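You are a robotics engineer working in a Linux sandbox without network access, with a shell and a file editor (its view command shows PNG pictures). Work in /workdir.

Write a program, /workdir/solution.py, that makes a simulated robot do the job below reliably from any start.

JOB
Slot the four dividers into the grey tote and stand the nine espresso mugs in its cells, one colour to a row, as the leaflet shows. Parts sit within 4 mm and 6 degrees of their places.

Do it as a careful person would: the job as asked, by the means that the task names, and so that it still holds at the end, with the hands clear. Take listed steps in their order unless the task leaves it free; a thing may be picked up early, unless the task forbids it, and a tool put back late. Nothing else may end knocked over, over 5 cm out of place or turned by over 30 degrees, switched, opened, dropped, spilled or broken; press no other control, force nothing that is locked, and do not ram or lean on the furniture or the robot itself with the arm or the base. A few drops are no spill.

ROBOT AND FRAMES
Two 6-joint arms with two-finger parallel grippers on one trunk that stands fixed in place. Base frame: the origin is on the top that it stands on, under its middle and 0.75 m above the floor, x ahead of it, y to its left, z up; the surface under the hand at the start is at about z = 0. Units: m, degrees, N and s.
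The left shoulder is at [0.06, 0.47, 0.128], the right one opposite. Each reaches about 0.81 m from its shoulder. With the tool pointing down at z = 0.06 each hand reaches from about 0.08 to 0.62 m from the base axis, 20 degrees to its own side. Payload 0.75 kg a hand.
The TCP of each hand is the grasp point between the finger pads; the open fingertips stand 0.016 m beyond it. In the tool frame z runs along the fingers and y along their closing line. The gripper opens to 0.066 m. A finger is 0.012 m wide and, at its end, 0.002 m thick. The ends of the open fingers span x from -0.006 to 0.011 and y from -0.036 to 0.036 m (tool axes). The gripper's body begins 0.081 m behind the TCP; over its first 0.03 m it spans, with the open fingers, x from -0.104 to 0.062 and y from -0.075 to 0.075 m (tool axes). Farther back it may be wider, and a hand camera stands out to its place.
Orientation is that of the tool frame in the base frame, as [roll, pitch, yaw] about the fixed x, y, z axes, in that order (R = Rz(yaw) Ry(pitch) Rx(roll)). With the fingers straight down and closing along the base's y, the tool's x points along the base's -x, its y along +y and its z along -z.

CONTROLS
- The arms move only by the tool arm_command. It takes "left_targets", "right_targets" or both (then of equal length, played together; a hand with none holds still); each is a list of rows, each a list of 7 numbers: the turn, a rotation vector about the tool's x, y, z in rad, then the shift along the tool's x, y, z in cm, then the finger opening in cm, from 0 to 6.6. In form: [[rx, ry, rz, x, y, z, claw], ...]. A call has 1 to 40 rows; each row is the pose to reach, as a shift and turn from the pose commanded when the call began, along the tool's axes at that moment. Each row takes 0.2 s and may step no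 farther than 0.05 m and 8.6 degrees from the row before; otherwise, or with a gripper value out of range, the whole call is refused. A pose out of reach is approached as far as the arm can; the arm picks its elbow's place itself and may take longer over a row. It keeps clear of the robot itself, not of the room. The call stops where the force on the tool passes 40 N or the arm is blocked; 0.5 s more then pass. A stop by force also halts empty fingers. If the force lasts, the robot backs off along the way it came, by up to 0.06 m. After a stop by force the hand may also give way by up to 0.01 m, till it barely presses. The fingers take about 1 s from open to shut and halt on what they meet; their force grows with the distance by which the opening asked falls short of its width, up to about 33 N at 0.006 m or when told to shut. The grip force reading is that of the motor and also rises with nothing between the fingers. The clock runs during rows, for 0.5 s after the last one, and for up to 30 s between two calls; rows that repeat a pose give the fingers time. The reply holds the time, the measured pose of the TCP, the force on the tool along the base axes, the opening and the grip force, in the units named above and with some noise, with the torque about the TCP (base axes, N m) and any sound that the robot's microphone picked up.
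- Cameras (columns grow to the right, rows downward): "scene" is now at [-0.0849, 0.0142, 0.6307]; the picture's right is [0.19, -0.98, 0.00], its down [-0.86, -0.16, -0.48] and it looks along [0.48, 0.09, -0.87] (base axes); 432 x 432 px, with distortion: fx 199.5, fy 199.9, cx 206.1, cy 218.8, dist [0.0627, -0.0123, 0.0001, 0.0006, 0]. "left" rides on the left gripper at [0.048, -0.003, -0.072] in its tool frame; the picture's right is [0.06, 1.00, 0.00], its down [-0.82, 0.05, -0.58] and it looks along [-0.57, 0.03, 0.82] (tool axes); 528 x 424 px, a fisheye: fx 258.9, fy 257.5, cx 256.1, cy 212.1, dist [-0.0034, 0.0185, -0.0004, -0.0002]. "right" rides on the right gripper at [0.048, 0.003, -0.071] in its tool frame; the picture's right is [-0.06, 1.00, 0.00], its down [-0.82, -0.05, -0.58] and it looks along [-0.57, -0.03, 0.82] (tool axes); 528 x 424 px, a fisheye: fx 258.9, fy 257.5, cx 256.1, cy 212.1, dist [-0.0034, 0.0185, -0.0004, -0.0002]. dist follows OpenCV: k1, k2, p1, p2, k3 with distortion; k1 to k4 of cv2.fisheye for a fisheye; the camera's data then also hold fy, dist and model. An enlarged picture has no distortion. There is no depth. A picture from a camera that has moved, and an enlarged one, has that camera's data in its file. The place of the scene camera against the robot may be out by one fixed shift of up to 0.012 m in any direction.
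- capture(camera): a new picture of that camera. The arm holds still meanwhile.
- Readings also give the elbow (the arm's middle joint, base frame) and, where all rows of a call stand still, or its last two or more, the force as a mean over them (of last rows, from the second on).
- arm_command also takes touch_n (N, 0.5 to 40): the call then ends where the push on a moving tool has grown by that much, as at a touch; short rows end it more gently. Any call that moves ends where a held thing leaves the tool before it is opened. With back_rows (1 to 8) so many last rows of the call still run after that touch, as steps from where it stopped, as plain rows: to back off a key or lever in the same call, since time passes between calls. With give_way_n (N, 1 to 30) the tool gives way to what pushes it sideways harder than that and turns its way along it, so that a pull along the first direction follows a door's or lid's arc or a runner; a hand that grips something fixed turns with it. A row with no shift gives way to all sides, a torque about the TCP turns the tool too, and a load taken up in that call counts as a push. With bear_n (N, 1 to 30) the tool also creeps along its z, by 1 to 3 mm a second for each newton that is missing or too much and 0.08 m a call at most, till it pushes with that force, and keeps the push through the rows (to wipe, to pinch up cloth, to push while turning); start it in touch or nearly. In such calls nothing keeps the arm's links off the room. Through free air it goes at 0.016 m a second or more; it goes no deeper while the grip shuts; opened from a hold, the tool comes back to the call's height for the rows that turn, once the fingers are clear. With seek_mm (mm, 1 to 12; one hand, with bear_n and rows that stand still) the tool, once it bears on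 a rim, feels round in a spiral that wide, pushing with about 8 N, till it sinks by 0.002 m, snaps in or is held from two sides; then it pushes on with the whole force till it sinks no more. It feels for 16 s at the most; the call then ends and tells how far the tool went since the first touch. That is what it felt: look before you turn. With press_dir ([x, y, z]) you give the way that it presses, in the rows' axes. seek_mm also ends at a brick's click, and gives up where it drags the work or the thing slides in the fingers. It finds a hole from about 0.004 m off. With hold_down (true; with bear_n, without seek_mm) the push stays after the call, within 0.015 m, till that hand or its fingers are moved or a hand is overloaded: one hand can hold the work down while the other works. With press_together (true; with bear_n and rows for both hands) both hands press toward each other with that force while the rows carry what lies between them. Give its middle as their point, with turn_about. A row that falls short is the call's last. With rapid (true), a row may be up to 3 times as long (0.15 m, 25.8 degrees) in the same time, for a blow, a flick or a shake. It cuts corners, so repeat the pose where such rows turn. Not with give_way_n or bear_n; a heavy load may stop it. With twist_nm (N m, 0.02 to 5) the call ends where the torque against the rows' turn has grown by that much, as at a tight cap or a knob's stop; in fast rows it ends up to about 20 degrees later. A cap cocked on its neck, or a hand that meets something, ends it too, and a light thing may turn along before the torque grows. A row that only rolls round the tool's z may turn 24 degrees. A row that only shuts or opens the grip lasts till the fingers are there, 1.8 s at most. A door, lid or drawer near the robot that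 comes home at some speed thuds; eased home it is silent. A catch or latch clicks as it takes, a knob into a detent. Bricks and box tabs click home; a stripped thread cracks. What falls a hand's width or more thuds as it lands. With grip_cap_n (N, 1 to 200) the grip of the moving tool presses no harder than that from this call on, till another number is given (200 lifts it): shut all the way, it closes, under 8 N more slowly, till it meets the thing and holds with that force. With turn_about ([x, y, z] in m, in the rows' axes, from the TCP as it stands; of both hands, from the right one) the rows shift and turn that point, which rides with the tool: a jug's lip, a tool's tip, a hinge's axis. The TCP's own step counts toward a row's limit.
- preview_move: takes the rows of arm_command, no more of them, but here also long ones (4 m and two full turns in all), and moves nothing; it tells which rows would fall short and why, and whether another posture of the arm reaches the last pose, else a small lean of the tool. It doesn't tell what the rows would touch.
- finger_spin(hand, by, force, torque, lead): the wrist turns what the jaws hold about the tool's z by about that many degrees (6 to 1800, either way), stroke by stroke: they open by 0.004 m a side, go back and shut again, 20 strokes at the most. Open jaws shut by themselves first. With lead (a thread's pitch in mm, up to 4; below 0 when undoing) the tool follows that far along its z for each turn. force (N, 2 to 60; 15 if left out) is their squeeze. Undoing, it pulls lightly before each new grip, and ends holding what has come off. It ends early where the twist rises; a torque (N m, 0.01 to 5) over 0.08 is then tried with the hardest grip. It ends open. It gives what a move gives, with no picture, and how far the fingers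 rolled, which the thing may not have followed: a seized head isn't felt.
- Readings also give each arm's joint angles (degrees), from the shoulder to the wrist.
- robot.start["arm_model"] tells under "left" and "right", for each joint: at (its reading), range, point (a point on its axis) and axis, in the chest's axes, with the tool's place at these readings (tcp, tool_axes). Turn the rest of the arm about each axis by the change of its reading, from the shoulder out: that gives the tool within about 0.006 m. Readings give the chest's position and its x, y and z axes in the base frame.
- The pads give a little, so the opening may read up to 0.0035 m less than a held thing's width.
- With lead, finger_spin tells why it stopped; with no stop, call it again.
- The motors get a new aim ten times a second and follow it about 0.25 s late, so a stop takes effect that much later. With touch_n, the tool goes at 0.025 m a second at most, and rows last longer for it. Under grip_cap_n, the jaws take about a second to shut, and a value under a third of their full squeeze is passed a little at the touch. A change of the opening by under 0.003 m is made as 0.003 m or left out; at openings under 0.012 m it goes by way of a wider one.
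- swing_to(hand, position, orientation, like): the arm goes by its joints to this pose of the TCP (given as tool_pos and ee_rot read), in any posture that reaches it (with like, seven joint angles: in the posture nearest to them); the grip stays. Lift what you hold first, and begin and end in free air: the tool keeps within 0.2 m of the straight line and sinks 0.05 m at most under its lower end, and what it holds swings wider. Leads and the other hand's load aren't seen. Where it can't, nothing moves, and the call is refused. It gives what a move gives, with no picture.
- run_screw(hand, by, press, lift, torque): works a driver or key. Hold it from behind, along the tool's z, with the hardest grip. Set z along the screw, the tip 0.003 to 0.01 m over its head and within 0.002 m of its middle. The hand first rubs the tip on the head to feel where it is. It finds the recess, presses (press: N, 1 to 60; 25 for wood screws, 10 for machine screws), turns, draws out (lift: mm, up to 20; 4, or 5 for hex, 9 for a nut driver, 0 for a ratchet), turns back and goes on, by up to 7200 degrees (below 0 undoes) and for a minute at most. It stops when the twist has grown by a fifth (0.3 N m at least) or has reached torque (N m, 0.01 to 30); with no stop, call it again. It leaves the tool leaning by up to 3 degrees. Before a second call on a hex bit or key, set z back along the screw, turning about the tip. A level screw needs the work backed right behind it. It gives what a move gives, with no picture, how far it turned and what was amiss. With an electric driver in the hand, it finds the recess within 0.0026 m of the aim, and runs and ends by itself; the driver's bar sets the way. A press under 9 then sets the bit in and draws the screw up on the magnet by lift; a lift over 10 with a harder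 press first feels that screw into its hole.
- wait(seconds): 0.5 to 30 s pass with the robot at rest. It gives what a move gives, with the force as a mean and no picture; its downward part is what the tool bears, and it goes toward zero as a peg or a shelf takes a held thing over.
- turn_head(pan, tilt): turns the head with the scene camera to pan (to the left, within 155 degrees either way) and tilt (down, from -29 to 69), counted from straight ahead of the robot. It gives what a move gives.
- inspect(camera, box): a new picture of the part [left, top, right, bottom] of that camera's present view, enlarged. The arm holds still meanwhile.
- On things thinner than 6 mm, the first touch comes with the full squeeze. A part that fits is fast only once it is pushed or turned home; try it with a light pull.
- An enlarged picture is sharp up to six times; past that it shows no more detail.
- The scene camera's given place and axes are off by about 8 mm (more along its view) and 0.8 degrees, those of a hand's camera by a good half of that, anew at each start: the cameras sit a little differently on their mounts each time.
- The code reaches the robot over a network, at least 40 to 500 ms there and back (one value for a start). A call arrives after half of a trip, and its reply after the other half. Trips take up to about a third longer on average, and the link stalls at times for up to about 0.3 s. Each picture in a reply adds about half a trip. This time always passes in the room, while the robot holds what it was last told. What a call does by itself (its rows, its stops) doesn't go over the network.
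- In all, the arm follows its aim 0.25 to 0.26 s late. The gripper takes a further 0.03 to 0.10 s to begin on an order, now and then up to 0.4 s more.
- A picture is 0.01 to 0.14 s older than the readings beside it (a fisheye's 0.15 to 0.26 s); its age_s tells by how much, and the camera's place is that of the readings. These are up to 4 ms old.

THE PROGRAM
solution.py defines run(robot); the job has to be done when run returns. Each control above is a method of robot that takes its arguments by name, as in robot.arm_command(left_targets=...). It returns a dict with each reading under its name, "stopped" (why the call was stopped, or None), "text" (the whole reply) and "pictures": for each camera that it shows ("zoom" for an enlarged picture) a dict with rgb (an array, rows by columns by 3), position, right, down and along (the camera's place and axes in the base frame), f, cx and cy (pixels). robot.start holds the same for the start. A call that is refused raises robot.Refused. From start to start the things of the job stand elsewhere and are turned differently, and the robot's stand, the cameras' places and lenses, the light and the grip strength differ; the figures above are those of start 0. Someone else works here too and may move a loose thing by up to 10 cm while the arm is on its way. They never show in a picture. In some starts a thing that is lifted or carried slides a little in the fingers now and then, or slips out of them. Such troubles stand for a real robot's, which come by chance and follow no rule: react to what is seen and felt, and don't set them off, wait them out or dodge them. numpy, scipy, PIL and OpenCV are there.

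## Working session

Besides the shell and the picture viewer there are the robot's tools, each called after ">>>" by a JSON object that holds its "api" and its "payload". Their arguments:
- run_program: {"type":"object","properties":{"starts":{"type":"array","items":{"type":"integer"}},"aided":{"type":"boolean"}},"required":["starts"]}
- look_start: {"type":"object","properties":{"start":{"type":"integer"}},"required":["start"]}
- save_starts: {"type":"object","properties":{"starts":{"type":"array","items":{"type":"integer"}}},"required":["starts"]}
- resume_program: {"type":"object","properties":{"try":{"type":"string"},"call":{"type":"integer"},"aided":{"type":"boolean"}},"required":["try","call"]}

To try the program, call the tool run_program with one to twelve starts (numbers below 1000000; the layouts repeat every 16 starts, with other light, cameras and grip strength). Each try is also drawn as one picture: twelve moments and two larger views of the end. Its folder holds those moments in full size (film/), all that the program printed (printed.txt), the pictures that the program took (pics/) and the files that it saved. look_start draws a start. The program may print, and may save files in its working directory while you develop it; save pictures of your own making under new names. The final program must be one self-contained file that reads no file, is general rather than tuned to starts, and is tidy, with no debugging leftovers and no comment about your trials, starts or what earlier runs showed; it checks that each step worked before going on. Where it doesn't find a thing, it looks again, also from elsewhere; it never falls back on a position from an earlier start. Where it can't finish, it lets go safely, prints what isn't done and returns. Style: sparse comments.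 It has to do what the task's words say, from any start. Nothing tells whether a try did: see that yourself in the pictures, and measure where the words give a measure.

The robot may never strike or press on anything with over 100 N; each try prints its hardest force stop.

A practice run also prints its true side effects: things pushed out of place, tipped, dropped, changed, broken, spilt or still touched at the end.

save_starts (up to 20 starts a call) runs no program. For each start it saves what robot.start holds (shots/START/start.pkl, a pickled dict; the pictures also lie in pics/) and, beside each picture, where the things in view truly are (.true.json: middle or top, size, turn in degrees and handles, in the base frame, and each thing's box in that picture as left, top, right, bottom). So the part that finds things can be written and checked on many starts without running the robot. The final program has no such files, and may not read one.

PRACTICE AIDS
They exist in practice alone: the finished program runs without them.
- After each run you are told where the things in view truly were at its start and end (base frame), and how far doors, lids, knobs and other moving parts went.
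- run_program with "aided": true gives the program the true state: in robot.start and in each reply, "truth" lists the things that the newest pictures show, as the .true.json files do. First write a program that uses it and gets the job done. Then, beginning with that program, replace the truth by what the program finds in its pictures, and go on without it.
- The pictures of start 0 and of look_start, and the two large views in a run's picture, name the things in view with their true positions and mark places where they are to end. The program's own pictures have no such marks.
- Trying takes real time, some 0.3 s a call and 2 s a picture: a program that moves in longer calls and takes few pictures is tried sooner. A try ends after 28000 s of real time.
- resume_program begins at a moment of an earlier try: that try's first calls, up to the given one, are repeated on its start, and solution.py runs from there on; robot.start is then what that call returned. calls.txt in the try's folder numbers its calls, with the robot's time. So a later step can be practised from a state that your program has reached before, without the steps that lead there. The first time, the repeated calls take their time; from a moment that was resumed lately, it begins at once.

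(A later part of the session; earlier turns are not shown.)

View /workdir/tmp/a.png

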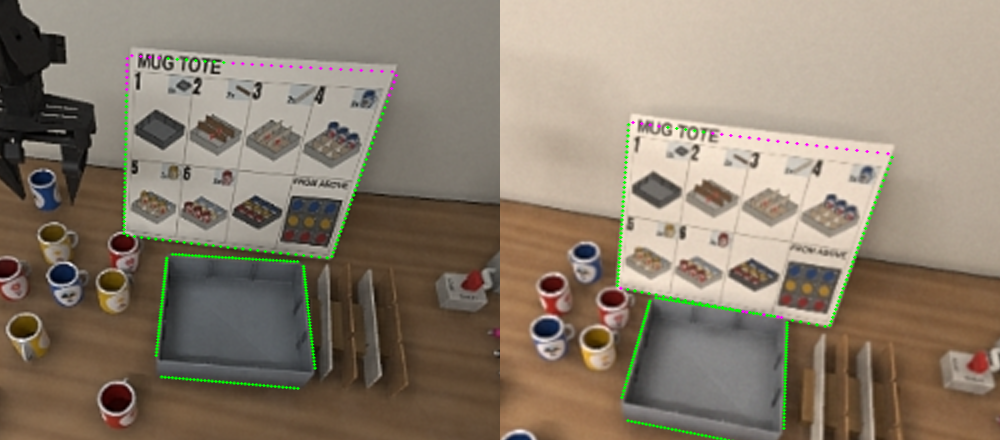

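```bash
cd /workdir && ls -la . src dev runs && wc -l src/*.py && cat src/a_core.py src/b_fit.py
```

```text
.:
total 72
drwxr-xr-x 10 agent agent  4096 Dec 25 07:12 .
drwxr-xr-x 22 root  root   4096 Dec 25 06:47 ..
drwxr-xr-x  2 agent agent  4096 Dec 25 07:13 __pycache__
drwxr-xr-x  2 agent agent  4096 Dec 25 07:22 dev
drwxr-xr-x  2 agent agent  4096 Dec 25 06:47 pics
drwxr-xr-x  9 agent agent  4096 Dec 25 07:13 runs
drwxr-xr-x 18 agent agent  4096 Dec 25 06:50 shots
-rw-r--r--  1 agent agent 28228 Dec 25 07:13 solution.py
drwxr-xr-x  2 agent agent  4096 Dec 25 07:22 src
drwxr-xr-x  3 agent agent  4096 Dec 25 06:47 start0
drwxr-xr-x  2 agent agent  4096 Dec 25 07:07 tmp

dev:
total 56
drwxr-xr-x  2 agent agent 4096 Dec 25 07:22 .
drwxr-xr-x 10 agent agent 4096 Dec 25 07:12 ..
-rwxr-xr-x  1 agent agent  242 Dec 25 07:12 build.sh
-rw-r--r--  1 agent agent 2936 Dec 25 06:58 exp2.py
-rw-r--r--  1 agent agent 3547 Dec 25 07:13 exp3.py
-rw-r--r--  1 agent agent 1594 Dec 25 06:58 kin0.py
-rw-r--r--  1 agent agent 1122 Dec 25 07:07 lib.py
-rw-r--r--  1 agent agent 1319 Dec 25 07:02 logs.py
-rw-r--r--  1 agent agent  967 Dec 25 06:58 logwrap.py
-rw-r--r--  1 agent agent 1150 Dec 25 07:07 t1.py
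-rw-r--r--  1 agent agent 1843 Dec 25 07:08 t2.py
-rw-r--r--  1 agent agent 2467 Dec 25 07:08 t3.py
-rw-r--r--  1 agent agent 2373 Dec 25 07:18 t4.py
-rw-r--r--  1 agent agent 1941 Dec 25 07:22 t5.py

runs:
total 36
drwxr-xr-x  9 agent agent 4096 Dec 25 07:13 .
drwxr-xr-x 10 agent agent 4096 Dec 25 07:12 ..
drwxr-xr-x  3 agent agent 4096 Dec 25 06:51 002_start1
drwxr-xr-x  4 agent agent 4096 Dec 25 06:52 003_start0
drwxr-xr-x  4 agent agent 4096 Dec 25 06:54 004_start0
drwxr-xr-x  4 agent agent 4096 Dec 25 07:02 005_start0
drwxr-xr-x  4 agent agent 4096 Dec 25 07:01 005_start5
drwxr-xr-x  4 agent agent 4096 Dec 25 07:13 006_start0
drwxr-xr-x  4 agent agent 4096 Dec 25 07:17 007_start0

src:
total 52
drwxr-xr-x  2 agent agent  4096 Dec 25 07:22 .
drwxr-xr-x 10 agent agent  4096 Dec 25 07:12 ..
-rw-r--r--  1 agent agent  2007 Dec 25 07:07 a_core.py
-rw-r--r--  1 agent agent  8885 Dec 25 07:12 b_fit.py
-rw-r--r--  1 agent agent  6297 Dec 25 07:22 c_shapes.py
-rw-r--r--  1 agent agent  6270 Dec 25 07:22 c_spot.py
-rw-r--r--  1 agent agent 10803 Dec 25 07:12 d_arm.py
   84 src/a_core.py
  195 src/b_fit.py
  140 src/c_shapes.py
  121 src/c_spot.py
  222 src/d_arm.py
  762 total
"""Slots four dividers into the tote, then stands nine mugs in its cells."""
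import cv2
import numpy as np
from scipy.spatial.transform import Rotation

X, Y, Z = np.eye(3)
DEG = np.pi / 180

# Tote frame: origin under its middle, x along the long side, y towards the blue row.
TOTE = np.array([.245, .227, .056])
WALL, FLOOR = .004, .004
PITCH = np.array([.080, .074])
ROWS = (('blue', 1), ('yellow', 0), ('red', -1))
MUG_OFFSET, HANDLE_TURN = np.array([-.0038, -.0031]), 39.5 * DEG

# Divider frame: origin at the middle of its top edge, x along it.
LENGTH = {'long': .235, 'short': .217}
BOARD_T, BOARD_H, RACK_TOP = .003, .046, .051

# Mug frame: origin at the middle of its rim, x towards the handle.
MUG_R, MUG_H = .028, .060


def rot(v):
    return cv2.Rodrigues(np.array(v, float))[0]


def rotvec(R):
    return Rotation.from_matrix(R).as_rotvec()


def pose(p=(0, 0, 0), R=np.eye(3)):
    T = np.eye(4)
    T[:3, :3], T[:3, 3] = R, p
    return T


def flat(x, y, z, yaw=0.):
    return pose((x, y, z), rot(Z * yaw))


def inv(T):
    return pose(-T[:3, :3].T @ T[:3, 3], T[:3, :3].T)


def apply(T, P):
    return np.asarray(P) @ T[:3, :3].T + T[:3, 3]


def nudged(T, twist):
    return pose(T[:3, 3] + twist[:3], rot(twist[3:]) @ T[:3, :3])


def raised(T, dz):
    return pose(T[:3, 3] + Z * dz, T[:3, :3])


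def gap(A, B):
    """The shift and turn, in base axes, that take pose A to pose B."""
    return np.r_[B[:3, 3] - A[:3, 3], rotvec(B[:3, :3] @ A[:3, :3].T)]


def yaw_of(T):
    return np.arctan2(T[1, 0], T[0, 0])


def wrap(a, period=2 * np.pi):
    return (a + period / 2) % period - period / 2


def norm(v):
    return np.linalg.norm(v, axis=-1)


def unit(v):
    return v / np.maximum(norm(v), 1e-12)[..., None]


def spread(shift, turn, axes=np.eye(3)):
    """Square root of a pose covariance from deviations (m, degrees) along the given axes."""
    s = np.r_[np.broadcast_to(shift, 3), np.broadcast_to(turn, 3) * DEG]
    return (np.kron(np.eye(2), axes) * s)[:, s > 0]


class Body:
    """A pose to be fitted: a guess and the square root of its covariance."""

    def __init__(self, T, root=np.zeros((6, 0)), shape=None):
        self.shape = shape
        self.reset(T, root)

    def reset(self, T, root=np.zeros((6, 0))):
        self.T, self.guess, self.root = T.copy(), T.copy(), root
        self.cov = root @ root.T
        return self


class View(Body):
    """A picture and the pose of the camera that took it."""

    def __init__(self, pic):
        axes = Rotation.from_matrix(np.array([pic['right'], pic['down'], pic['along']]).T)
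        super().__init__(pose(pic['position'], axes.as_matrix()))
        self.told = self.T.copy()
        self.rgb = np.asarray(pic['rgb'])
        self.log = np.log(cv2.GaussianBlur(self.rgb.astype(np.float32), (0, 0), .6) + 12)
        self.focal = np.array([pic['f'], pic.get('fy', pic['f'])])
        self.centre = np.array([pic['cx'], pic['cy']]) - .5
        self.fisheye = pic.get('model') == 'fisheye'
        self.dist = np.asarray(pic.get('dist', np.zeros(5)))
        h, w = self.rgb.shape[:2]
        self.free = np.zeros((h, w), np.uint8)
        self.free[2:-2, 2:-2] = 1
        if self.fisheye:
            v, u = np.mgrid[:h, :w]
            self.free[np.hypot(u - self.centre[0], v - self.centre[1]) > 1.06 * self.focal[0]] = 0

    def lens(self, C):
        k = self.dist
        if self.fisheye:
            r = np.maximum(norm(C[..., :2]), 1e-9)
            t = np.minimum(np.arctan2(r, C[..., 2]), 1.7)
            xy = C[..., :2] * (t * np.polyval([*k[::-1], 1], t * t) / r)[..., None]
        else:
            xy = C[..., :2] / np.maximum(C[..., 2:], 1e-3)
            r2 = np.minimum((xy ** 2).sum(-1, keepdims=True), 4)
            xy = xy * (1 + k[0] * r2 + k[1] * r2 ** 2 + 2 * (xy @ k[[3, 2]])[..., None]) + r2 * k[[3, 2]]
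        return xy * self.focal + self.centre

    def project(self, P):
        return self.lens(apply(inv(self.T), P))

    def sample(self, image, uv):
        m = np.clip(uv, -9, 9999).astype(np.float32).reshape(-1, uv.shape[-2], 2)
        out = cv2.remap(image, m, None, cv2.INTER_LINEAR)
        return out.reshape(uv.shape[:-1] + image.shape[2:])

    def block(self, corners, margin):
        """Marks the picture of a convex solid as hidden."""
        C = apply(inv(self.T), corners)
        t = np.linspace(0, 1, 9)[:, None, None, None]
        C = (C[None, :, None] * t + C[None, None] * (1 - t)).reshape(-1, 3)
        C = C[C[:, 2] > .003]
        if len(C):
            hull = cv2.convexHull(np.clip(self.lens(C), -5000, 5000).astype(np.int32))
            cv2.fillConvexPoly(self.free, hull, 0)
            cv2.polylines(self.free, [hull], True, 0, 2 * margin)


# Cues: how log red, green and blue change on leaving a shape across its outline.
BLUISH = np.array([1., 0, -1])
BROWNISH = -BLUISH
BRIGHT = -np.ones(3) / 3
WHITISH = np.array([0, -.3, -.7])
DARK = -BRIGHT
ANY = np.zeros(3)


def edge(P, along, out, cue, radius=0., weight=1.):
    """Edge samples as rows: point, direction, outward side, cue, rounding radius, weight."""
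    rows = np.empty((len(P), 14))
    rows[:, :3], rows[:, 3:6], rows[:, 6:9], rows[:, 9:12] = P, along, out, cue
    rows[:, 12], rows[:, 13] = radius, weight
    return rows


def line(a, b, out, cue, radius=0., weight=1., step=.006):
    a, b = np.asarray(a, float), np.asarray(b, float)
    n = max(2, int(norm(b - a) / step))
    return edge(a + (b - a) * (np.arange(n)[:, None] + .5) / n, unit(b - a), out, cue, radius, weight)


def behind_box(eye, P, low, high):
    d = eye - P
    d[np.abs(d) < 1e-9] = 1e-9
    a, b = (np.asarray(low) - P) / d, (np.asarray(high) - P) / d
    enter, leave = np.minimum(a, b).max(1), np.maximum(a, b).min(1)
    return (enter < leave) & (leave > .003 / norm(d)) & (enter < 1)


class Matches:
    """Image edges found across the outline of one body in one view."""

    def __init__(self, view, body, others, reach):
        self.view, self.body = view, body
        eye = view.T[:3, 3]
        E = body.shape.edges(apply(inv(body.T), eye))
        P, R = apply(body.T, E[:, :3]), body.T[:3, :3]
        along, ray = E[:, 3:6] @ R.T, unit(P - eye)
        side = unit(np.cross(along, ray))
        side *= np.sign((side * (E[:, 6:9] @ R.T)).sum(1))[:, None]
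        P = P + side * E[:, 12:13]
        uv = view.project(P)
        keep = view.sample(view.free, uv) > 0
        keep &= ((P - eye) @ view.T[:3, 2] > .01) & (norm(np.cross(along, ray)) > .2)
        for other in others:
            if other is not body:
                back = inv(other.T)
                keep &= ~other.shape.hides(apply(back, eye), apply(back, P))
        P, E, uv, along, side = (a[keep] for a in (P, E, uv, along, side))
        self.count, self.P, self.uv, self.weight = len(P), P, uv, E[:, 13]
        if not self.count:
            return
        D = np.stack([(view.project(P + 1e-5 * a) - uv) / 1e-5 for a in np.eye(3)], -1)
        tangent = unit(np.einsum('nij,nj->ni', D, along))
        normal = tangent[:, ::-1] * [1, -1]
        normal *= np.sign(np.einsum('ni,nij,nj->n', normal, D, side))[:, None]
        g = np.einsum('ni,nij->nj', normal, D)
        self.normal = normal
        self.jac = {body: np.c_[g, np.cross(P - body.T[:3, 3], g)] @ body.root,
                    view: -np.c_[g, np.cross(P - eye, g)] @ view.root}
        self.noise = np.hypot(.45, .00025 * norm(g))
        sway = np.sqrt(sum((j ** 2).sum(1) for j in self.jac.values()))
        span = int(np.clip(reach * sway.max() + 4 * self.noise.max(), 5, 70))
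        steps = np.arange(-span - 2, span + 3)
        grid = uv[:, None] + steps[:, None] * normal[:, None]
        profile = sum(view.sample(view.log, grid + k * tangent[:, None]) for k in (-1.5, 0, 1.5)) / 3
        slope = profile[:, 2:] - profile[:, :-2]
        cue = E[:, 9:12]
        slope = np.where(cue.any(1)[:, None], np.einsum('nsc,nc->ns', slope, cue), norm(slope) / 1.7)
        a, b, c = slope[:, :-2], slope[:, 1:-1], slope[:, 2:]
        peak = (b > a) & (b >= c) & (b > .02) & (view.sample(view.free, grid[:, 2:-2]) > 0)
        score = np.where(peak, b * b / (b * b + .08 ** 2), 0)
        place = steps[2:-2] + (a - c) / np.minimum(2 * (a - 2 * b + c), -1e-9) * peak
        best = np.argsort(-score, 1)[:, :6]
        self.score, self.place = np.take_along_axis(score, best, 1), np.take_along_axis(place, best, 1)


def align(pairs, others=(), starts=60):
    """Fits the poses of views and bodies to image edges; gives each pair's (share matched, samples)."""
    movers = list(dict.fromkeys(b for pair in pairs for b in pair))
    cuts = np.cumsum([0] + [b.root.shape[1] for b in movers])
    part = {b: slice(i, j) for b, i, j in zip(movers, cuts, cuts[1:])}
    solids = list(dict.fromkeys([body for _, body in pairs] + list(others)))
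    n, rng = cuts[-1], np.random.default_rng(0)
    z = np.zeros(n)
    result = {pair: (0., 0) for pair in pairs}
    for b in movers:
        b.T = b.guess.copy()
    for reach, tries in ((3., starts), (.5, starts // 3), (0, 1), (0, 1)):
        found = [m for m in (Matches(*pair, solids, reach) for pair in pairs) if m.count]
        if not found:
            break
        J = np.zeros((sum(m.count for m in found), n))
        ends = np.cumsum([0] + [m.count for m in found])
        for m, i, j in zip(found, ends, ends[1:]):
            for b, block in m.jac.items():
                J[i:j, part[b]] = block
        place, score, noise, weight = (np.concatenate([getattr(m, k) for m in found])
                                       for k in ('place', 'score', 'noise', 'weight'))
        dz = rng.normal(size=(tries * 12, n)) * reach / 3
        dz[0] = 0

        def fitness(dz, blur):
            r = place - (dz @ J.T)[..., None]
            w = score * np.exp(-.5 * (r / blur[:, None]) ** 2)
            return w.max(2) @ weight - ((z + dz) ** 2).sum(1), r, w

        wide = reach * norm(J) / 10
        dz = dz[np.argsort(-fitness(dz, 2 * noise + wide)[0])[:tries]] if tries > 1 else dz[:1]
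        for k in (1, 1, .7, .5, .35, .2, .1, 0, 0):
            blur = 1.5 * noise + k * (wide + noise)
            _, r, w = fitness(dz, blur)
            w *= (weight / blur ** 2)[:, None] / (w.sum(2, keepdims=True) + .15)
            H = (J.T * w.sum(2)[:, None]) @ J + np.eye(n)
            dz = dz + np.linalg.solve(H, ((w * r).sum(2) @ J - z - dz)[..., None])[..., 0]
        value, _, w = fitness(dz, 1.5 * noise)
        k = np.argmax(value)
        z = z + dz[k]
        cov = np.linalg.inv(H[k])
        for b in movers:
            b.T = nudged(b.guess, b.root @ z[part[b]])
            b.cov = b.root @ cov[part[b], part[b]] @ b.root.T
        result = {pair: (0., 0) for pair in pairs}
        for m, i, j in zip(found, ends, ends[1:]):
            result[m.view, m.body] = (np.average(w[k, i:j].max(1), weights=m.weight), m.count)
    return result
```

```bash
cd /workdir && cat src/c_shapes.py src/c_spot.py src/d_arm.py
```

```text
class ToteShape:
    ROUND = .0015

    def edges(self, eye):
        rows = []
        for axis, across in ((0, 1), (1, 0)):
            half = np.eye(3)[across] * (TOTE[across] / 2 - .007)
            for out in np.eye(3)[axis] * [[1], [-1]]:
                mid = out * (TOTE[axis] / 2 - self.ROUND)
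                if eye @ out < TOTE[axis] / 2:
                    mid, side = mid + Z * (TOTE[2] - self.ROUND), out + Z
                else:
                    mid, side = mid + Z * self.ROUND, out - Z
                rows.append(line(mid - half, mid + half, side, BLUISH, self.ROUND))
        return np.vstack(rows)

    def hides(self, eye, P):
        hidden = np.zeros(len(P), bool)
        for axis in (0, 1):
            for sign in (1, -1):
                low, high = TOTE * [-.5, -.5, 0], TOTE * [.5, .5, 1]
                low[axis], high[axis] = sorted((sign * TOTE[axis] / 2, sign * (TOTE[axis] / 2 - WALL)))
                hidden |= behind_box(eye, P, low, high)
        return hidden


class BoardShape:
    CHAMFER, NOTCH = .004, .002

    def __init__(self, kind):
        self.kind, self.half = kind, LENGTH[kind] / 2
        self.notch = PITCH[0 if kind == 'long' else 1] / 2
        self.cue = np.array([-1, 0, .3]) if kind == 'long' else BRIGHT

    def edges(self, eye):
        near = Y * np.copysign(BOARD_T / 2, eye[1])
        end, mouth, low = self.half - self.CHAMFER, self.NOTCH + self.CHAMFER, -Z * BOARD_H
        whole = [(-end, end)]
        parts = [(-end, -self.notch - mouth), (mouth - self.notch, self.notch - mouth), (self.notch + mouth, end)]
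        top, bottom = (parts, whole) if self.kind == 'long' else (whole, parts)
        facing = abs(eye[1]) / norm(eye)
        rows = []
        for a, b in top:
            rows.append(line(X * a - near, X * b - near, -near, self.cue))
            rows.append(line(X * a + near, X * b + near, near, self.cue, weight=.6))
        for s in (1, -1):
            if eye[2] > .02 and facing < .25:
                rows.append(line(s * X * (self.half - .0015) - near / 2, s * X * (self.half - .0015) + near / 2,
                                 s * X, self.cue, weight=2))
        if facing > .15:
            rows += [line(X * a + near + low, X * b + near + low, -Z, ANY, weight=.6) for a, b in bottom]
            for s in (1, -1):
                p = s * X * self.half + (-near if s * eye[0] > self.half else near)
                rows.append(line(p - Z * self.CHAMFER, p + low + Z * self.CHAMFER, s * X, ANY, step=.003))
                z = (-.005, -.021) if self.kind == 'long' else (-.025, -.041)
                for t in (1, -1):
                    p = X * (s * self.notch + t * self.NOTCH)
                    p = p + (-near if t * (p[0] - eye[0]) > 0 else near)
                    rows.append(line(p + Z * z[0], p + Z * z[1], -t * X, ANY, step=.004, weight=.6))
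        return np.vstack(rows)

    def hides(self, eye, P):
        return behind_box(eye, P, (-self.half, -BOARD_T / 2, -BOARD_H), (self.half, BOARD_T / 2, 0))


def ring(n):
    a = (np.arange(n) + .5) * 2 * np.pi / n
    return np.c_[np.cos(a), np.sin(a), 0 * a]


class MugShape:
    INNER, OUTER, LIP, FOOT = .023, .028, .001, .027
    HANDLE_AT, HANDLE_SIZE, HANDLE_R = np.array([.0308, 0, -.0295]), np.array([.0115, 0, .017]), .003

    def __init__(self, colour, handle=True):
        self.colour, self.handle = colour, handle

    def handle_line(self, n):
        a = np.linspace(-.9, 1.25, n)[:, None]
        return (self.HANDLE_AT + (X * np.cos(a) + Z * np.sin(a)) * self.HANDLE_SIZE,
                unit((Z * np.cos(a) - X * np.sin(a)) * self.HANDLE_SIZE))

    def edges(self, eye):
        out = ring(40)
        along = np.cross(Z, out)
        rows = [edge(out * self.INNER - Z * self.LIP, along, -out, BRIGHT),
                edge(out * self.OUTER - Z * self.LIP, along, out, BRIGHT, weight=.7)]
        foot = (out @ eye > MUG_R + .004) & (out[:, 0] < .9)
        rows.append(edge(out[foot] * self.FOOT - Z * MUG_H, along[foot], out[foot], ANY, weight=.4))
        if self.handle:
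            P, along = self.handle_line(12)
            seen = ~self.hides(eye, P, .002)
            side = np.cross(along, eye - P)[seen]
            rows += [edge(P[seen], along[seen], s * side, WHITISH, self.HANDLE_R) for s in (1, -1)]
        return np.vstack(rows)

    def hides(self, eye, P, margin=.0005):
        d = eye - P
        dz = np.where(np.abs(d[:, 2]) < 1e-9, 1e-9, d[:, 2])
        t = np.sort(np.clip((np.array([[-MUG_H], [0]]) - P[:, 2]) / dz, 0, 1), 0)
        closest = np.clip(-(P * d)[:, :2].sum(1) / np.maximum((d[:, :2] ** 2).sum(1), 1e-12), *t)
        return (t[1] > t[0]) & (norm((P + d * closest[:, None])[:, :2]) < MUG_R + margin)


class LeafletShape:
    """The leaning sheet; origin at the middle of its foot, x away from the reader."""
    HALF, TOP = .21, np.array([.1235, 0, .265])

    def edges(self, eye):
        a, b = Y * self.HALF, -Y * self.HALF
        return np.vstack([line(a, b, -self.TOP, WHITISH, step=.015),
                          line(a + self.TOP, b + self.TOP, self.TOP, BRIGHT, step=.015, weight=.5)]
                         + [line(p, p + self.TOP, p, BRIGHT, step=.008) for p in (a, b)])

    def hides(self, eye, P):
        return np.zeros(len(P), bool)


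class FingerShape:
    """Outline of both fingers in the tool frame, as the hand camera sees it."""
    LINES = (((9.1, 1.5, 14), (17.6, 18.4, -27), X, .002), ((4.2, 0, 16), (-2.6, 0, 16), Z - Y, .001),
             ((-2.1, 0, 13), (-19.3, 4.2, -42), -X - Y, .003))
    TIP = [[9.5, 0, 16], [9.5, 1.5, 16], [-2.5, 0, 16], [-2.5, 1.5, 16], [-23, 4, -53], [-23, 24, -53],
           [21, 24, -42], [21, 4, -42]]
    ROOT = [[x, y, z] for x, z in ((27, -45), (26, -57), (21, -72), (-23, -53), (-23, -81)) for y in (4, 25)]

    def __init__(self, opening):
        self.opening = opening

    def place(self, mm, sign):
        return (np.array(mm) / 1000 + Y * self.opening / 2) * [1, sign, 1]

    def edges(self, eye):
        return np.vstack([line(self.place(a, s), self.place(b, s), out * [1, s, 1], DARK, step=step)
                          for a, b, out, step in self.LINES for s in (1, -1)])

    def solids(self):
        return [self.place(part, s) for part in (self.TIP, self.ROOT) for s in (1, -1)]


def plan_of(view, z, centre, half, step):
    """The log picture resampled on a level square, with its points and which of them are in view."""
    ticks = np.arange(-half, half + step / 2, step)
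    P = np.stack(np.broadcast_arrays(centre[0] + ticks[:, None], centre[1] + ticks, z), -1)
    uv = view.project(P)
    seen = (view.sample(view.free, uv) > 0) & ((P - view.T[:3, 3]) @ view.T[:3, 2] > .01)
    return view.sample(view.log, uv), P, seen


def peaks(score, floor, radius, limit):
    top = cv2.dilate(score.astype(np.float32), np.ones((2 * radius + 1,) * 2, np.uint8))
    found = np.argwhere((score.astype(np.float32) >= top) & (score > floor))
    return sorted(map(tuple, found), key=lambda k: -score[k])[:limit]


def spot_outline(view, shape, centre, half, yaws, limit=6):
    """Rough poses of a large shape on the table, best first, from its blurred outline."""
    step = .008
    scale = view.focal[0] / norm(np.r_[centre[:2], 0] - view.T[:3, 3])
    blur = max(1., .6 * step * scale)
    soft = cv2.GaussianBlur(view.log, (0, 0), blur)
    slopes = [np.gradient(soft, axis=a) * 2.5 * blur * view.free[..., None] for a in (1, 0)]
    ticks = np.arange(-half, half + step / 2, step)
    shifts = np.stack(np.broadcast_arrays(ticks[:, None], ticks, 0.), -1)
    scores = []
    for yaw in yaws:
        T = flat(*centre[:2], 0, yaw)
        E = shape.edges(apply(inv(T), view.T[:3, 3]))
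        E = E[::max(1, len(E) // 45)]
        P = apply(T, E[:, :3])
        uv = view.project(P)
        normal = unit(view.project(P + E[:, 3:6] @ T[:3, :3].T * 1e-4) - uv)[:, ::-1] * [1, -1]
        normal *= np.sign((normal * (view.project(P + E[:, 6:9] @ T[:3, :3].T * 1e-4) - uv)).sum(1))[:, None]
        uv = view.project(shifts[:, :, None] + P)
        slope = sum((view.sample(s, uv) * (E[:, 9:12] * n[:, None])).sum(-1) for s, n in zip(slopes, normal.T))
        slope = np.maximum(slope, 0)
        scores.append((slope / (slope + .15)) @ E[:, 13] / E[:, 13].sum())
    scores = np.array(scores)
    found = [(scores[(k, *at)], flat(*(centre[:2] + shifts[at][:2]), 0, yaws[k]))
             for k in range(len(yaws)) for at in peaks(scores[k], .2, 3, 2)]
    return [T for _, T in sorted(found, key=lambda f: -f[0])[:limit]]


def mug_colour(log):
    """Which mug colour most of these log pixels have, if any."""
    rg, gb = log[..., 0] - log[..., 1], log[..., 1] - log[..., 2]
    votes = {'blue': rg + gb < -.35, 'red': (rg > .5) & (gb < .5 * rg), 'yellow': (gb > .6) & (gb > 1.6 * rg)}
    best = max(votes, key=lambda c: votes[c].mean())
    return best if votes[best].mean() > .45 else None


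def spot_mugs(view, centre, half, z=MUG_H):
    """Rough rim centres and colours of upright mugs: white rings round a coloured inside."""
    step = .002
    log, P, seen = plan_of(view, z, centre, half, step)
    white = log.min(2)
    wide = cv2.dilate(white, np.ones((2, 2), np.uint8))
    total, count = np.zeros(white.shape), np.zeros(white.shape)
    for d in ring(20)[:, :2] / step:
        rim, inside = (tuple(-np.round(d * r).astype(int)) for r in (.0255, .017))
        ok = np.roll(seen, rim, (0, 1)) & np.roll(seen, inside, (0, 1))
        total += ok * np.clip((np.roll(wide, rim, (0, 1)) - np.roll(white, inside, (0, 1))) / .9, -1, 1)
        count += ok
    found = []
    for at in peaks(total / np.maximum(count, 15), .6, 12, 30):
        uv = view.project(P[at] + np.vstack([ring(16) * r for r in (.008, .013, .018)]))
        colour = mug_colour(view.sample(view.log, uv))
        if colour:
            found.append((P[at], colour))
    return found


def handle_votes(view, mug, others):
    """Evidence for each of 90 turns of the handle about the mug's axis: a pale line, darker on both sides."""
    shape, eye = mug.shape, view.T[:3, 3]
    P, along = shape.handle_line(10)
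    turns = np.array([mug.T[:3, :3] @ rot(Z * a) for a in np.arange(90) * 4 * DEG])
    P = (np.einsum('aij,nj->ani', turns, P) + mug.T[:3, 3]).reshape(-1, 3)
    side = unit(np.cross(np.einsum('aij,nj->ani', turns, along).reshape(-1, 3), eye - P)) * .0058
    uv = [view.project(P + k * side) for k in (0, 1, -1)]
    mid, a, b = (view.sample(view.log, u) for u in uv)
    seen = np.all([view.sample(view.free, u) > 0 for u in uv], 0)
    for other in dict.fromkeys([mug, *others]):
        back = inv(other.T)
        seen &= ~other.shape.hides(apply(back, eye), apply(back, P))
    pale = np.clip(1.5 - np.ptp(mid, axis=1) / .4, 0, 1)
    ridge = [np.clip((mid - flank).mean(1) / .25, 0, 1) for flank in (a, b)]
    return (seen * (pale * (.15 + .85 * ridge[0] * ridge[1]) - .25)).reshape(90, -1).sum(1)


def board_kind(view, T):
    """'long' for a brown top edge, 'short' for a white one, told against the ground round it."""
    along = np.linspace(-.09, .09, 25)[:, None] * X
    top = np.median(view.sample(view.log, view.project(apply(T, along))), 0)
    return 'long' if top[0] - top[2] > .38 else 'short'


def spot_boards(view, centre, half, z=RACK_TOP):
    """Rough poses of dividers standing on edge: pale lines of their length."""
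    step = .001
    log, P, seen = plan_of(view, z, centre, half, step)
    red, n = np.ascontiguousarray(log[..., 0]), len(log)
    found = []
    for angle in np.arange(-90, 90, 1.5):
        M = cv2.getRotationMatrix2D((n / 2 - .5, n / 2 - .5), -angle, 1)
        turned = cv2.blur(cv2.warpAffine(red, M, (n, n)), (1, 5))
        ok = cv2.warpAffine(seen.astype(np.float32), M, (n, n)) > .99
        ok &= np.roll(ok, 4, 1) & np.roll(ok, -4, 1)
        ridge = np.clip((turned - np.maximum(np.roll(turned, 4, 1), np.roll(turned, -4, 1))) / .1, 0, 1) * ok
        ridge = cv2.dilate(ridge, np.ones((1, 3), np.uint8))
        score = 1.6 * cv2.blur(ridge, (1, 222), borderType=0) - .6 * cv2.blur(ridge, (1, 270), borderType=0) * 1.2
        for row, col in peaks(cv2.GaussianBlur(score, (0, 0), 1), .35, 12, 6):
            v, u = cv2.invertAffineTransform(M) @ [col, row, 1]
            found.append((score[row, col], flat(*(P[0, 0, :2] + np.array([u, v]) * step), z, angle * DEG)))
    kept = []
    for _, T in sorted(found, key=lambda f: -f[0]):
        if all(abs(apply(inv(K), T[:3, 3])[1]) > .012 or norm(K[:3, 3] - T[:3, 3]) > .2 for K in kept):
            kept.append(T)
    return kept[:10]


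OPEN = .066
PAD = pose((.003, 0, 0))


class Trouble(Exception):
    """A step that did not work out."""


def downward(heading, lean=0.):
    """Tool axes with x towards the heading and the fingers leaning that way from straight down."""
    return rot(Z * heading) @ rot(X * np.pi) @ rot(Y * lean)


class Arm:
    """One arm, with a running estimate of how its true pose differs from its readings."""
    JOINTS = [0, 1, 3, 4, 5, 6]
    OFFSET, BASE, SAG, LOCAL, MOUNT = slice(0, 6), slice(6, 12), 12, slice(13, 19), slice(19, 25)
    DOUBT = np.r_[np.array([1, 1, 1.5, 2, 2, 2.5]) * DEG, .008, .008, .003, np.array([.3, .3, .8, .3]) * DEG,
                  [.001] * 3, [.2 * DEG] * 3, .004, .003, .005, [.35 * DEG] * 3]

    def __init__(self, robot, side):
        self.robot, self.side = robot, side
        start = robot.start
        model, chest = start['arm_model'][side], Z * start['chest position'][2]
        self.zero = np.radians(model['at'])[self.JOINTS]
        self.limits = np.radians(model['range'])[self.JOINTS]
        self.points = np.array(model['point'])[self.JOINTS] + chest
        self.axes = unit(np.array(model['axis'])[self.JOINTS])
        self.home = pose(model['tcp'] + chest, Rotation.from_matrix(np.array(model['tool_axes']).T).as_matrix())
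        self.shoulder = self.points[1]
        self.error, self.cov = np.zeros(25), np.diag(self.DOUBT ** 2)
        # Where each joint rests against its command after turning down (row 0) or up (row 1).
        self.lag = np.radians([[.15, 1.7, .95, .25, .3, .3], [-.15, .3, .05, -.2, -.3, -.25]])
        self.push = np.zeros(6)
        self.q = self.zero
        self.read(start)
        self.command, self.opening = self.reading, self.width
        self.mount = inv(self.reading) @ View(start['pictures'][side]).told
        self.synced = False

    def chain(self, q):
        T, axes, points = np.eye(4), [], []
        for axis, point, angle in zip(self.axes, self.points, q - self.zero):
            axes.append(T[:3, :3] @ axis)
            points.append(apply(T, point))
            R = rot(axis * angle)
            T = T @ pose(point - R @ point, R)
        T = T @ self.home
        return T, np.vstack([np.cross(axes, T[:3, 3] - np.array(points)).T, np.transpose(axes)]), np.array(points)

    def model(self, q):
        """True tool pose at these readings, and its derivative by the error terms."""
        e = self.error
        load = np.sin(q[1]) + .5 * np.sin(q[1] + q[2]) - .9
        T, J, _ = self.chain(q + e[self.OFFSET] + np.eye(6)[1] * load * e[self.SAG])
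        base = np.eye(6)
        base[:3, 3:] = np.cross(np.eye(3), T[:3, 3]).T
        T = nudged(T, base @ e[self.BASE] + e[self.LOCAL])
        return T, np.c_[J, base, J[:, 1] * load, np.eye(6), np.zeros((6, 6))]

    @property
    def tool(self):
        return self.model(self.q)[0]

    def solve(self, goal, q, forward=None):
        """Joint readings for a pose, or None where it is out of reach."""
        q = np.array(q, float)
        for _ in range(40):
            T, J = (forward or self.model)(q)[:2]
            miss, J = gap(T, goal), J[:, :6]
            if np.abs(miss).max() < 2e-5:
                return q
            step = np.linalg.solve(J.T @ J + 1e-6 * np.eye(6), J.T @ miss)
            q += step * min(1, .4 / np.abs(step).max())
        return None

    def posture(self, goal, margin=4 * DEG):
        """The elbow-up posture for a pose, or None where it is out of reach or near a joint's limit."""
        out = goal[:3, 3] - .2 * goal[:3, 2] - self.shoulder
        q = np.array([np.arctan2(out[1], out[0]) * self.axes[0, 2], 0, 90 * DEG, 0, 90 * DEG, 0])
        T, J, _ = self.chain(q)
        q[5] = wrap(yaw_of(goal) - yaw_of(T)) * np.sign(J[5, 5])
        q = self.solve(goal, q)
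        if q is None:
            return None
        q[5] = wrap(q[5])
        fits = (q > self.limits[:, 0] + margin).all() and (q < self.limits[:, 1] - margin).all()
        return q if fits and q[2] > 28 * DEG else None

    def read(self, reply):
        side, before = self.side, self.q
        axes = Rotation.from_euler('xyz', reply[side + '_ee_rot'], degrees=True).as_matrix()
        self.reading = pose(reply[side + '_tool_pos'], axes)
        self.width = reply[side + '_grip_width']
        rough = np.radians(reply[side + '_joint angles'])[self.JOINTS]
        q = self.solve(self.reading, rough, self.chain)
        self.q = rough if q is None or np.abs(q - rough).max() > 2 * DEG else q
        keep = np.exp(-norm(self.q - before) / .8)
        fade = np.ones(25)
        fade[self.LOCAL] = keep
        self.error = self.error * fade
        self.cov = self.cov * np.outer(fade, fade) + np.diag((1 - fade ** 2) * self.DOUBT ** 2)

    def resync(self):
        """Sets the commanded pose outright, since rows only count from it."""
        T = self.chain(self.q - self.lag.mean(0))[0]
        angles = np.insert(np.degrees(self.q), 2, 0)
        try:
            self.read(self.robot.swing_to(
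                hand=self.side, position=T[:3, 3].tolist(), like=angles.tolist(),
                orientation=Rotation.from_matrix(T[:3, :3]).as_euler('xyz', degrees=True).tolist()))
        except self.robot.Refused:
            return
        self.command, self.synced, self.push = T, True, np.zeros(6)

    def rows(self, poses):
        steps = [inv(self.command) @ T for T in poses]
        return [[*rotvec(D[:3, :3]).tolist(), *(D[:3, 3] * 100).tolist(), self.opening * 100] for D in steps]

    def send(self, poses, **options):
        for i in range(0, len(poses), 16):
            part = poses[i:i + 16]
            reply = self.robot.arm_command(**{self.side + '_targets': self.rows(part)}, **options)
            self.command = part[-1]
            self.read(reply)
            if reply['stopped'] or 'short' in reply['text']:
                self.command, self.synced = self.chain(self.q - self.lag.mean(0))[0], False
                raise Trouble(f"{self.side} arm: {reply['stopped'] or 'fell short'}")

    def follow(self, path, hold=0, learn=True):
        """Moves through joint readings, leading each joint by the lag that its friction causes."""
        poses, start, last = [], self.q, self.q
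        for q in path:
            self.push = np.where(np.abs(q - last) > 1e-6, np.clip(self.push + (q - last) / (.04 * DEG), -1, 1), 0)
            aim = q - self.lag.mean(0) - self.push * (self.lag[1] - self.lag[0]) / 2
            T, before = self.chain(aim)[0], poses[-1] if poses else self.command
            d = gap(before, T)
            n = int(max(norm(d[:3]) / .045, norm(d[3:]) / (8.3 * DEG))) + 1
            poses += [nudged(before, d * k / n) for k in range(1, n + 1)]
            last = q
        self.send(poses + poses[-1:] * hold)
        if learn:
            lag = np.clip(self.q - aim, self.lag.min(0) - .6 * DEG, self.lag.max(0) + .6 * DEG)
            for j in np.flatnonzero(np.abs(self.push) == 1):
                side = int(self.push[j] > 0)
                self.lag[side, j] += (.3 if abs(last[j] - start[j]) > 8 * DEG else .6) * (lag[j] - self.lag[side, j])

    def line(self, goal, step=.02, **options):
        """Moves the tool along a straight line, slowing towards the end."""
        start, path = self.tool, []
        d = gap(start, goal)
        n = int(max(norm(d[:3]) / step, norm(d[3:]) / (6 * DEG))) + 2
        for t in np.arange(1, n + 1) / n:
            path.append(self.solve(nudged(start, d * (t + t * t - t ** 3)), path[-1] if path else self.q))
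            if path[-1] is None:
                raise Trouble(f'{self.side} arm: out of reach')
        self.follow(path, **options)

    def settle(self, goal, points, tolerance, tries=6):
        """Nudges single joints till the given tool points lie within the tolerance of their goal."""
        scale = np.array([1, 1, .35]) / tolerance
        choices = (np.arange(1, 64)[:, None] >> np.arange(6) & 1).astype(bool)
        for attempt in range(tries + 1):
            T, A = self.model(self.q)
            levers = apply(T, points) - T[:3, 3]
            W = np.vstack([np.c_[np.eye(3), np.cross(np.eye(3), p).T] * scale[:, None] for p in levers]
                          + [np.c_[np.zeros((3, 3)), np.eye(3)] / (tolerance * 20)])
            miss, J = W @ gap(T, goal), W @ A[:, :6]
            worst = norm(miss.reshape(-1, 3)).max()
            if worst < 1 or attempt == tries:
                return worst
            risk = (J ** 2).sum(0) * np.radians([.07, .2, .15, .1, .12, .1]) ** 2
            steps = np.zeros((63, 6))
            for step, use in zip(steps, choices):
                step[use] = np.linalg.lstsq(J[:, use], miss, rcond=None)[0]
            best = steps[np.argmin(((miss - steps @ J.T) ** 2).sum(1) + choices @ risk)]
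            self.push = np.sign(best)
            self.follow([self.q + best * k for k in (.5, 1)])

    def grip(self, opening):
        self.opening = opening
        self.send([self.command])
        self.send([self.command] * 2)

    def look(self, others=()):
        """A picture from the hand camera, with its expected pose and the fingers masked."""
        view = View(self.robot.capture(camera=self.side)['pictures'][self.side])
        q = self.solve(view.told @ inv(self.mount), self.q, self.chain)
        self.q = self.q if q is None else q
        tool, A = self.model(self.q)
        mount = nudged(self.mount, self.error[self.MOUNT])
        T = tool @ mount
        A[:3] += np.cross(A[3:].T, T[:3, 3] - tool[:3, 3]).T
        A[:, self.MOUNT] = np.kron(np.eye(2), tool[:3, :3])
        noise = spread(.0003, .08)
        view.reset(T, np.linalg.cholesky(A @ self.cov @ A.T + noise @ noise.T))
        view.slope, view.bare = A, view.free.copy()
        for solid in FingerShape(self.width).solids():
            view.block(apply(tool, solid), 4)
        return view

    def learn(self, view):
        """Takes a fitted camera pose into the error estimate."""
        before = view.root @ view.root.T
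        gain = self.cov @ view.slope.T @ np.linalg.inv(before)
        self.error = self.error + gain @ gap(view.guess, view.T)
        self.cov = self.cov - gain @ (before - view.cov) @ gain.T

    def find_mount(self):
        """Finds where the camera sits on the hand from the outline of the open fingers."""
        view = View(self.robot.capture(camera=self.side)['pictures'][self.side])
        self.mount = inv(self.reading) @ view.told
        view.reset(self.mount, np.diag(self.DOUBT[self.MOUNT]))
        fingers = Body(np.eye(4), shape=FingerShape(OPEN))
        if align([(view, fingers)], starts=120)[view, fingers][0] < .65:
            return False
        view.slope = np.eye(25)[self.MOUNT]
        view.cov = view.cov + np.diag([.0003] * 3 + [0] * 3) ** 2
        self.learn(view)
        return True
```

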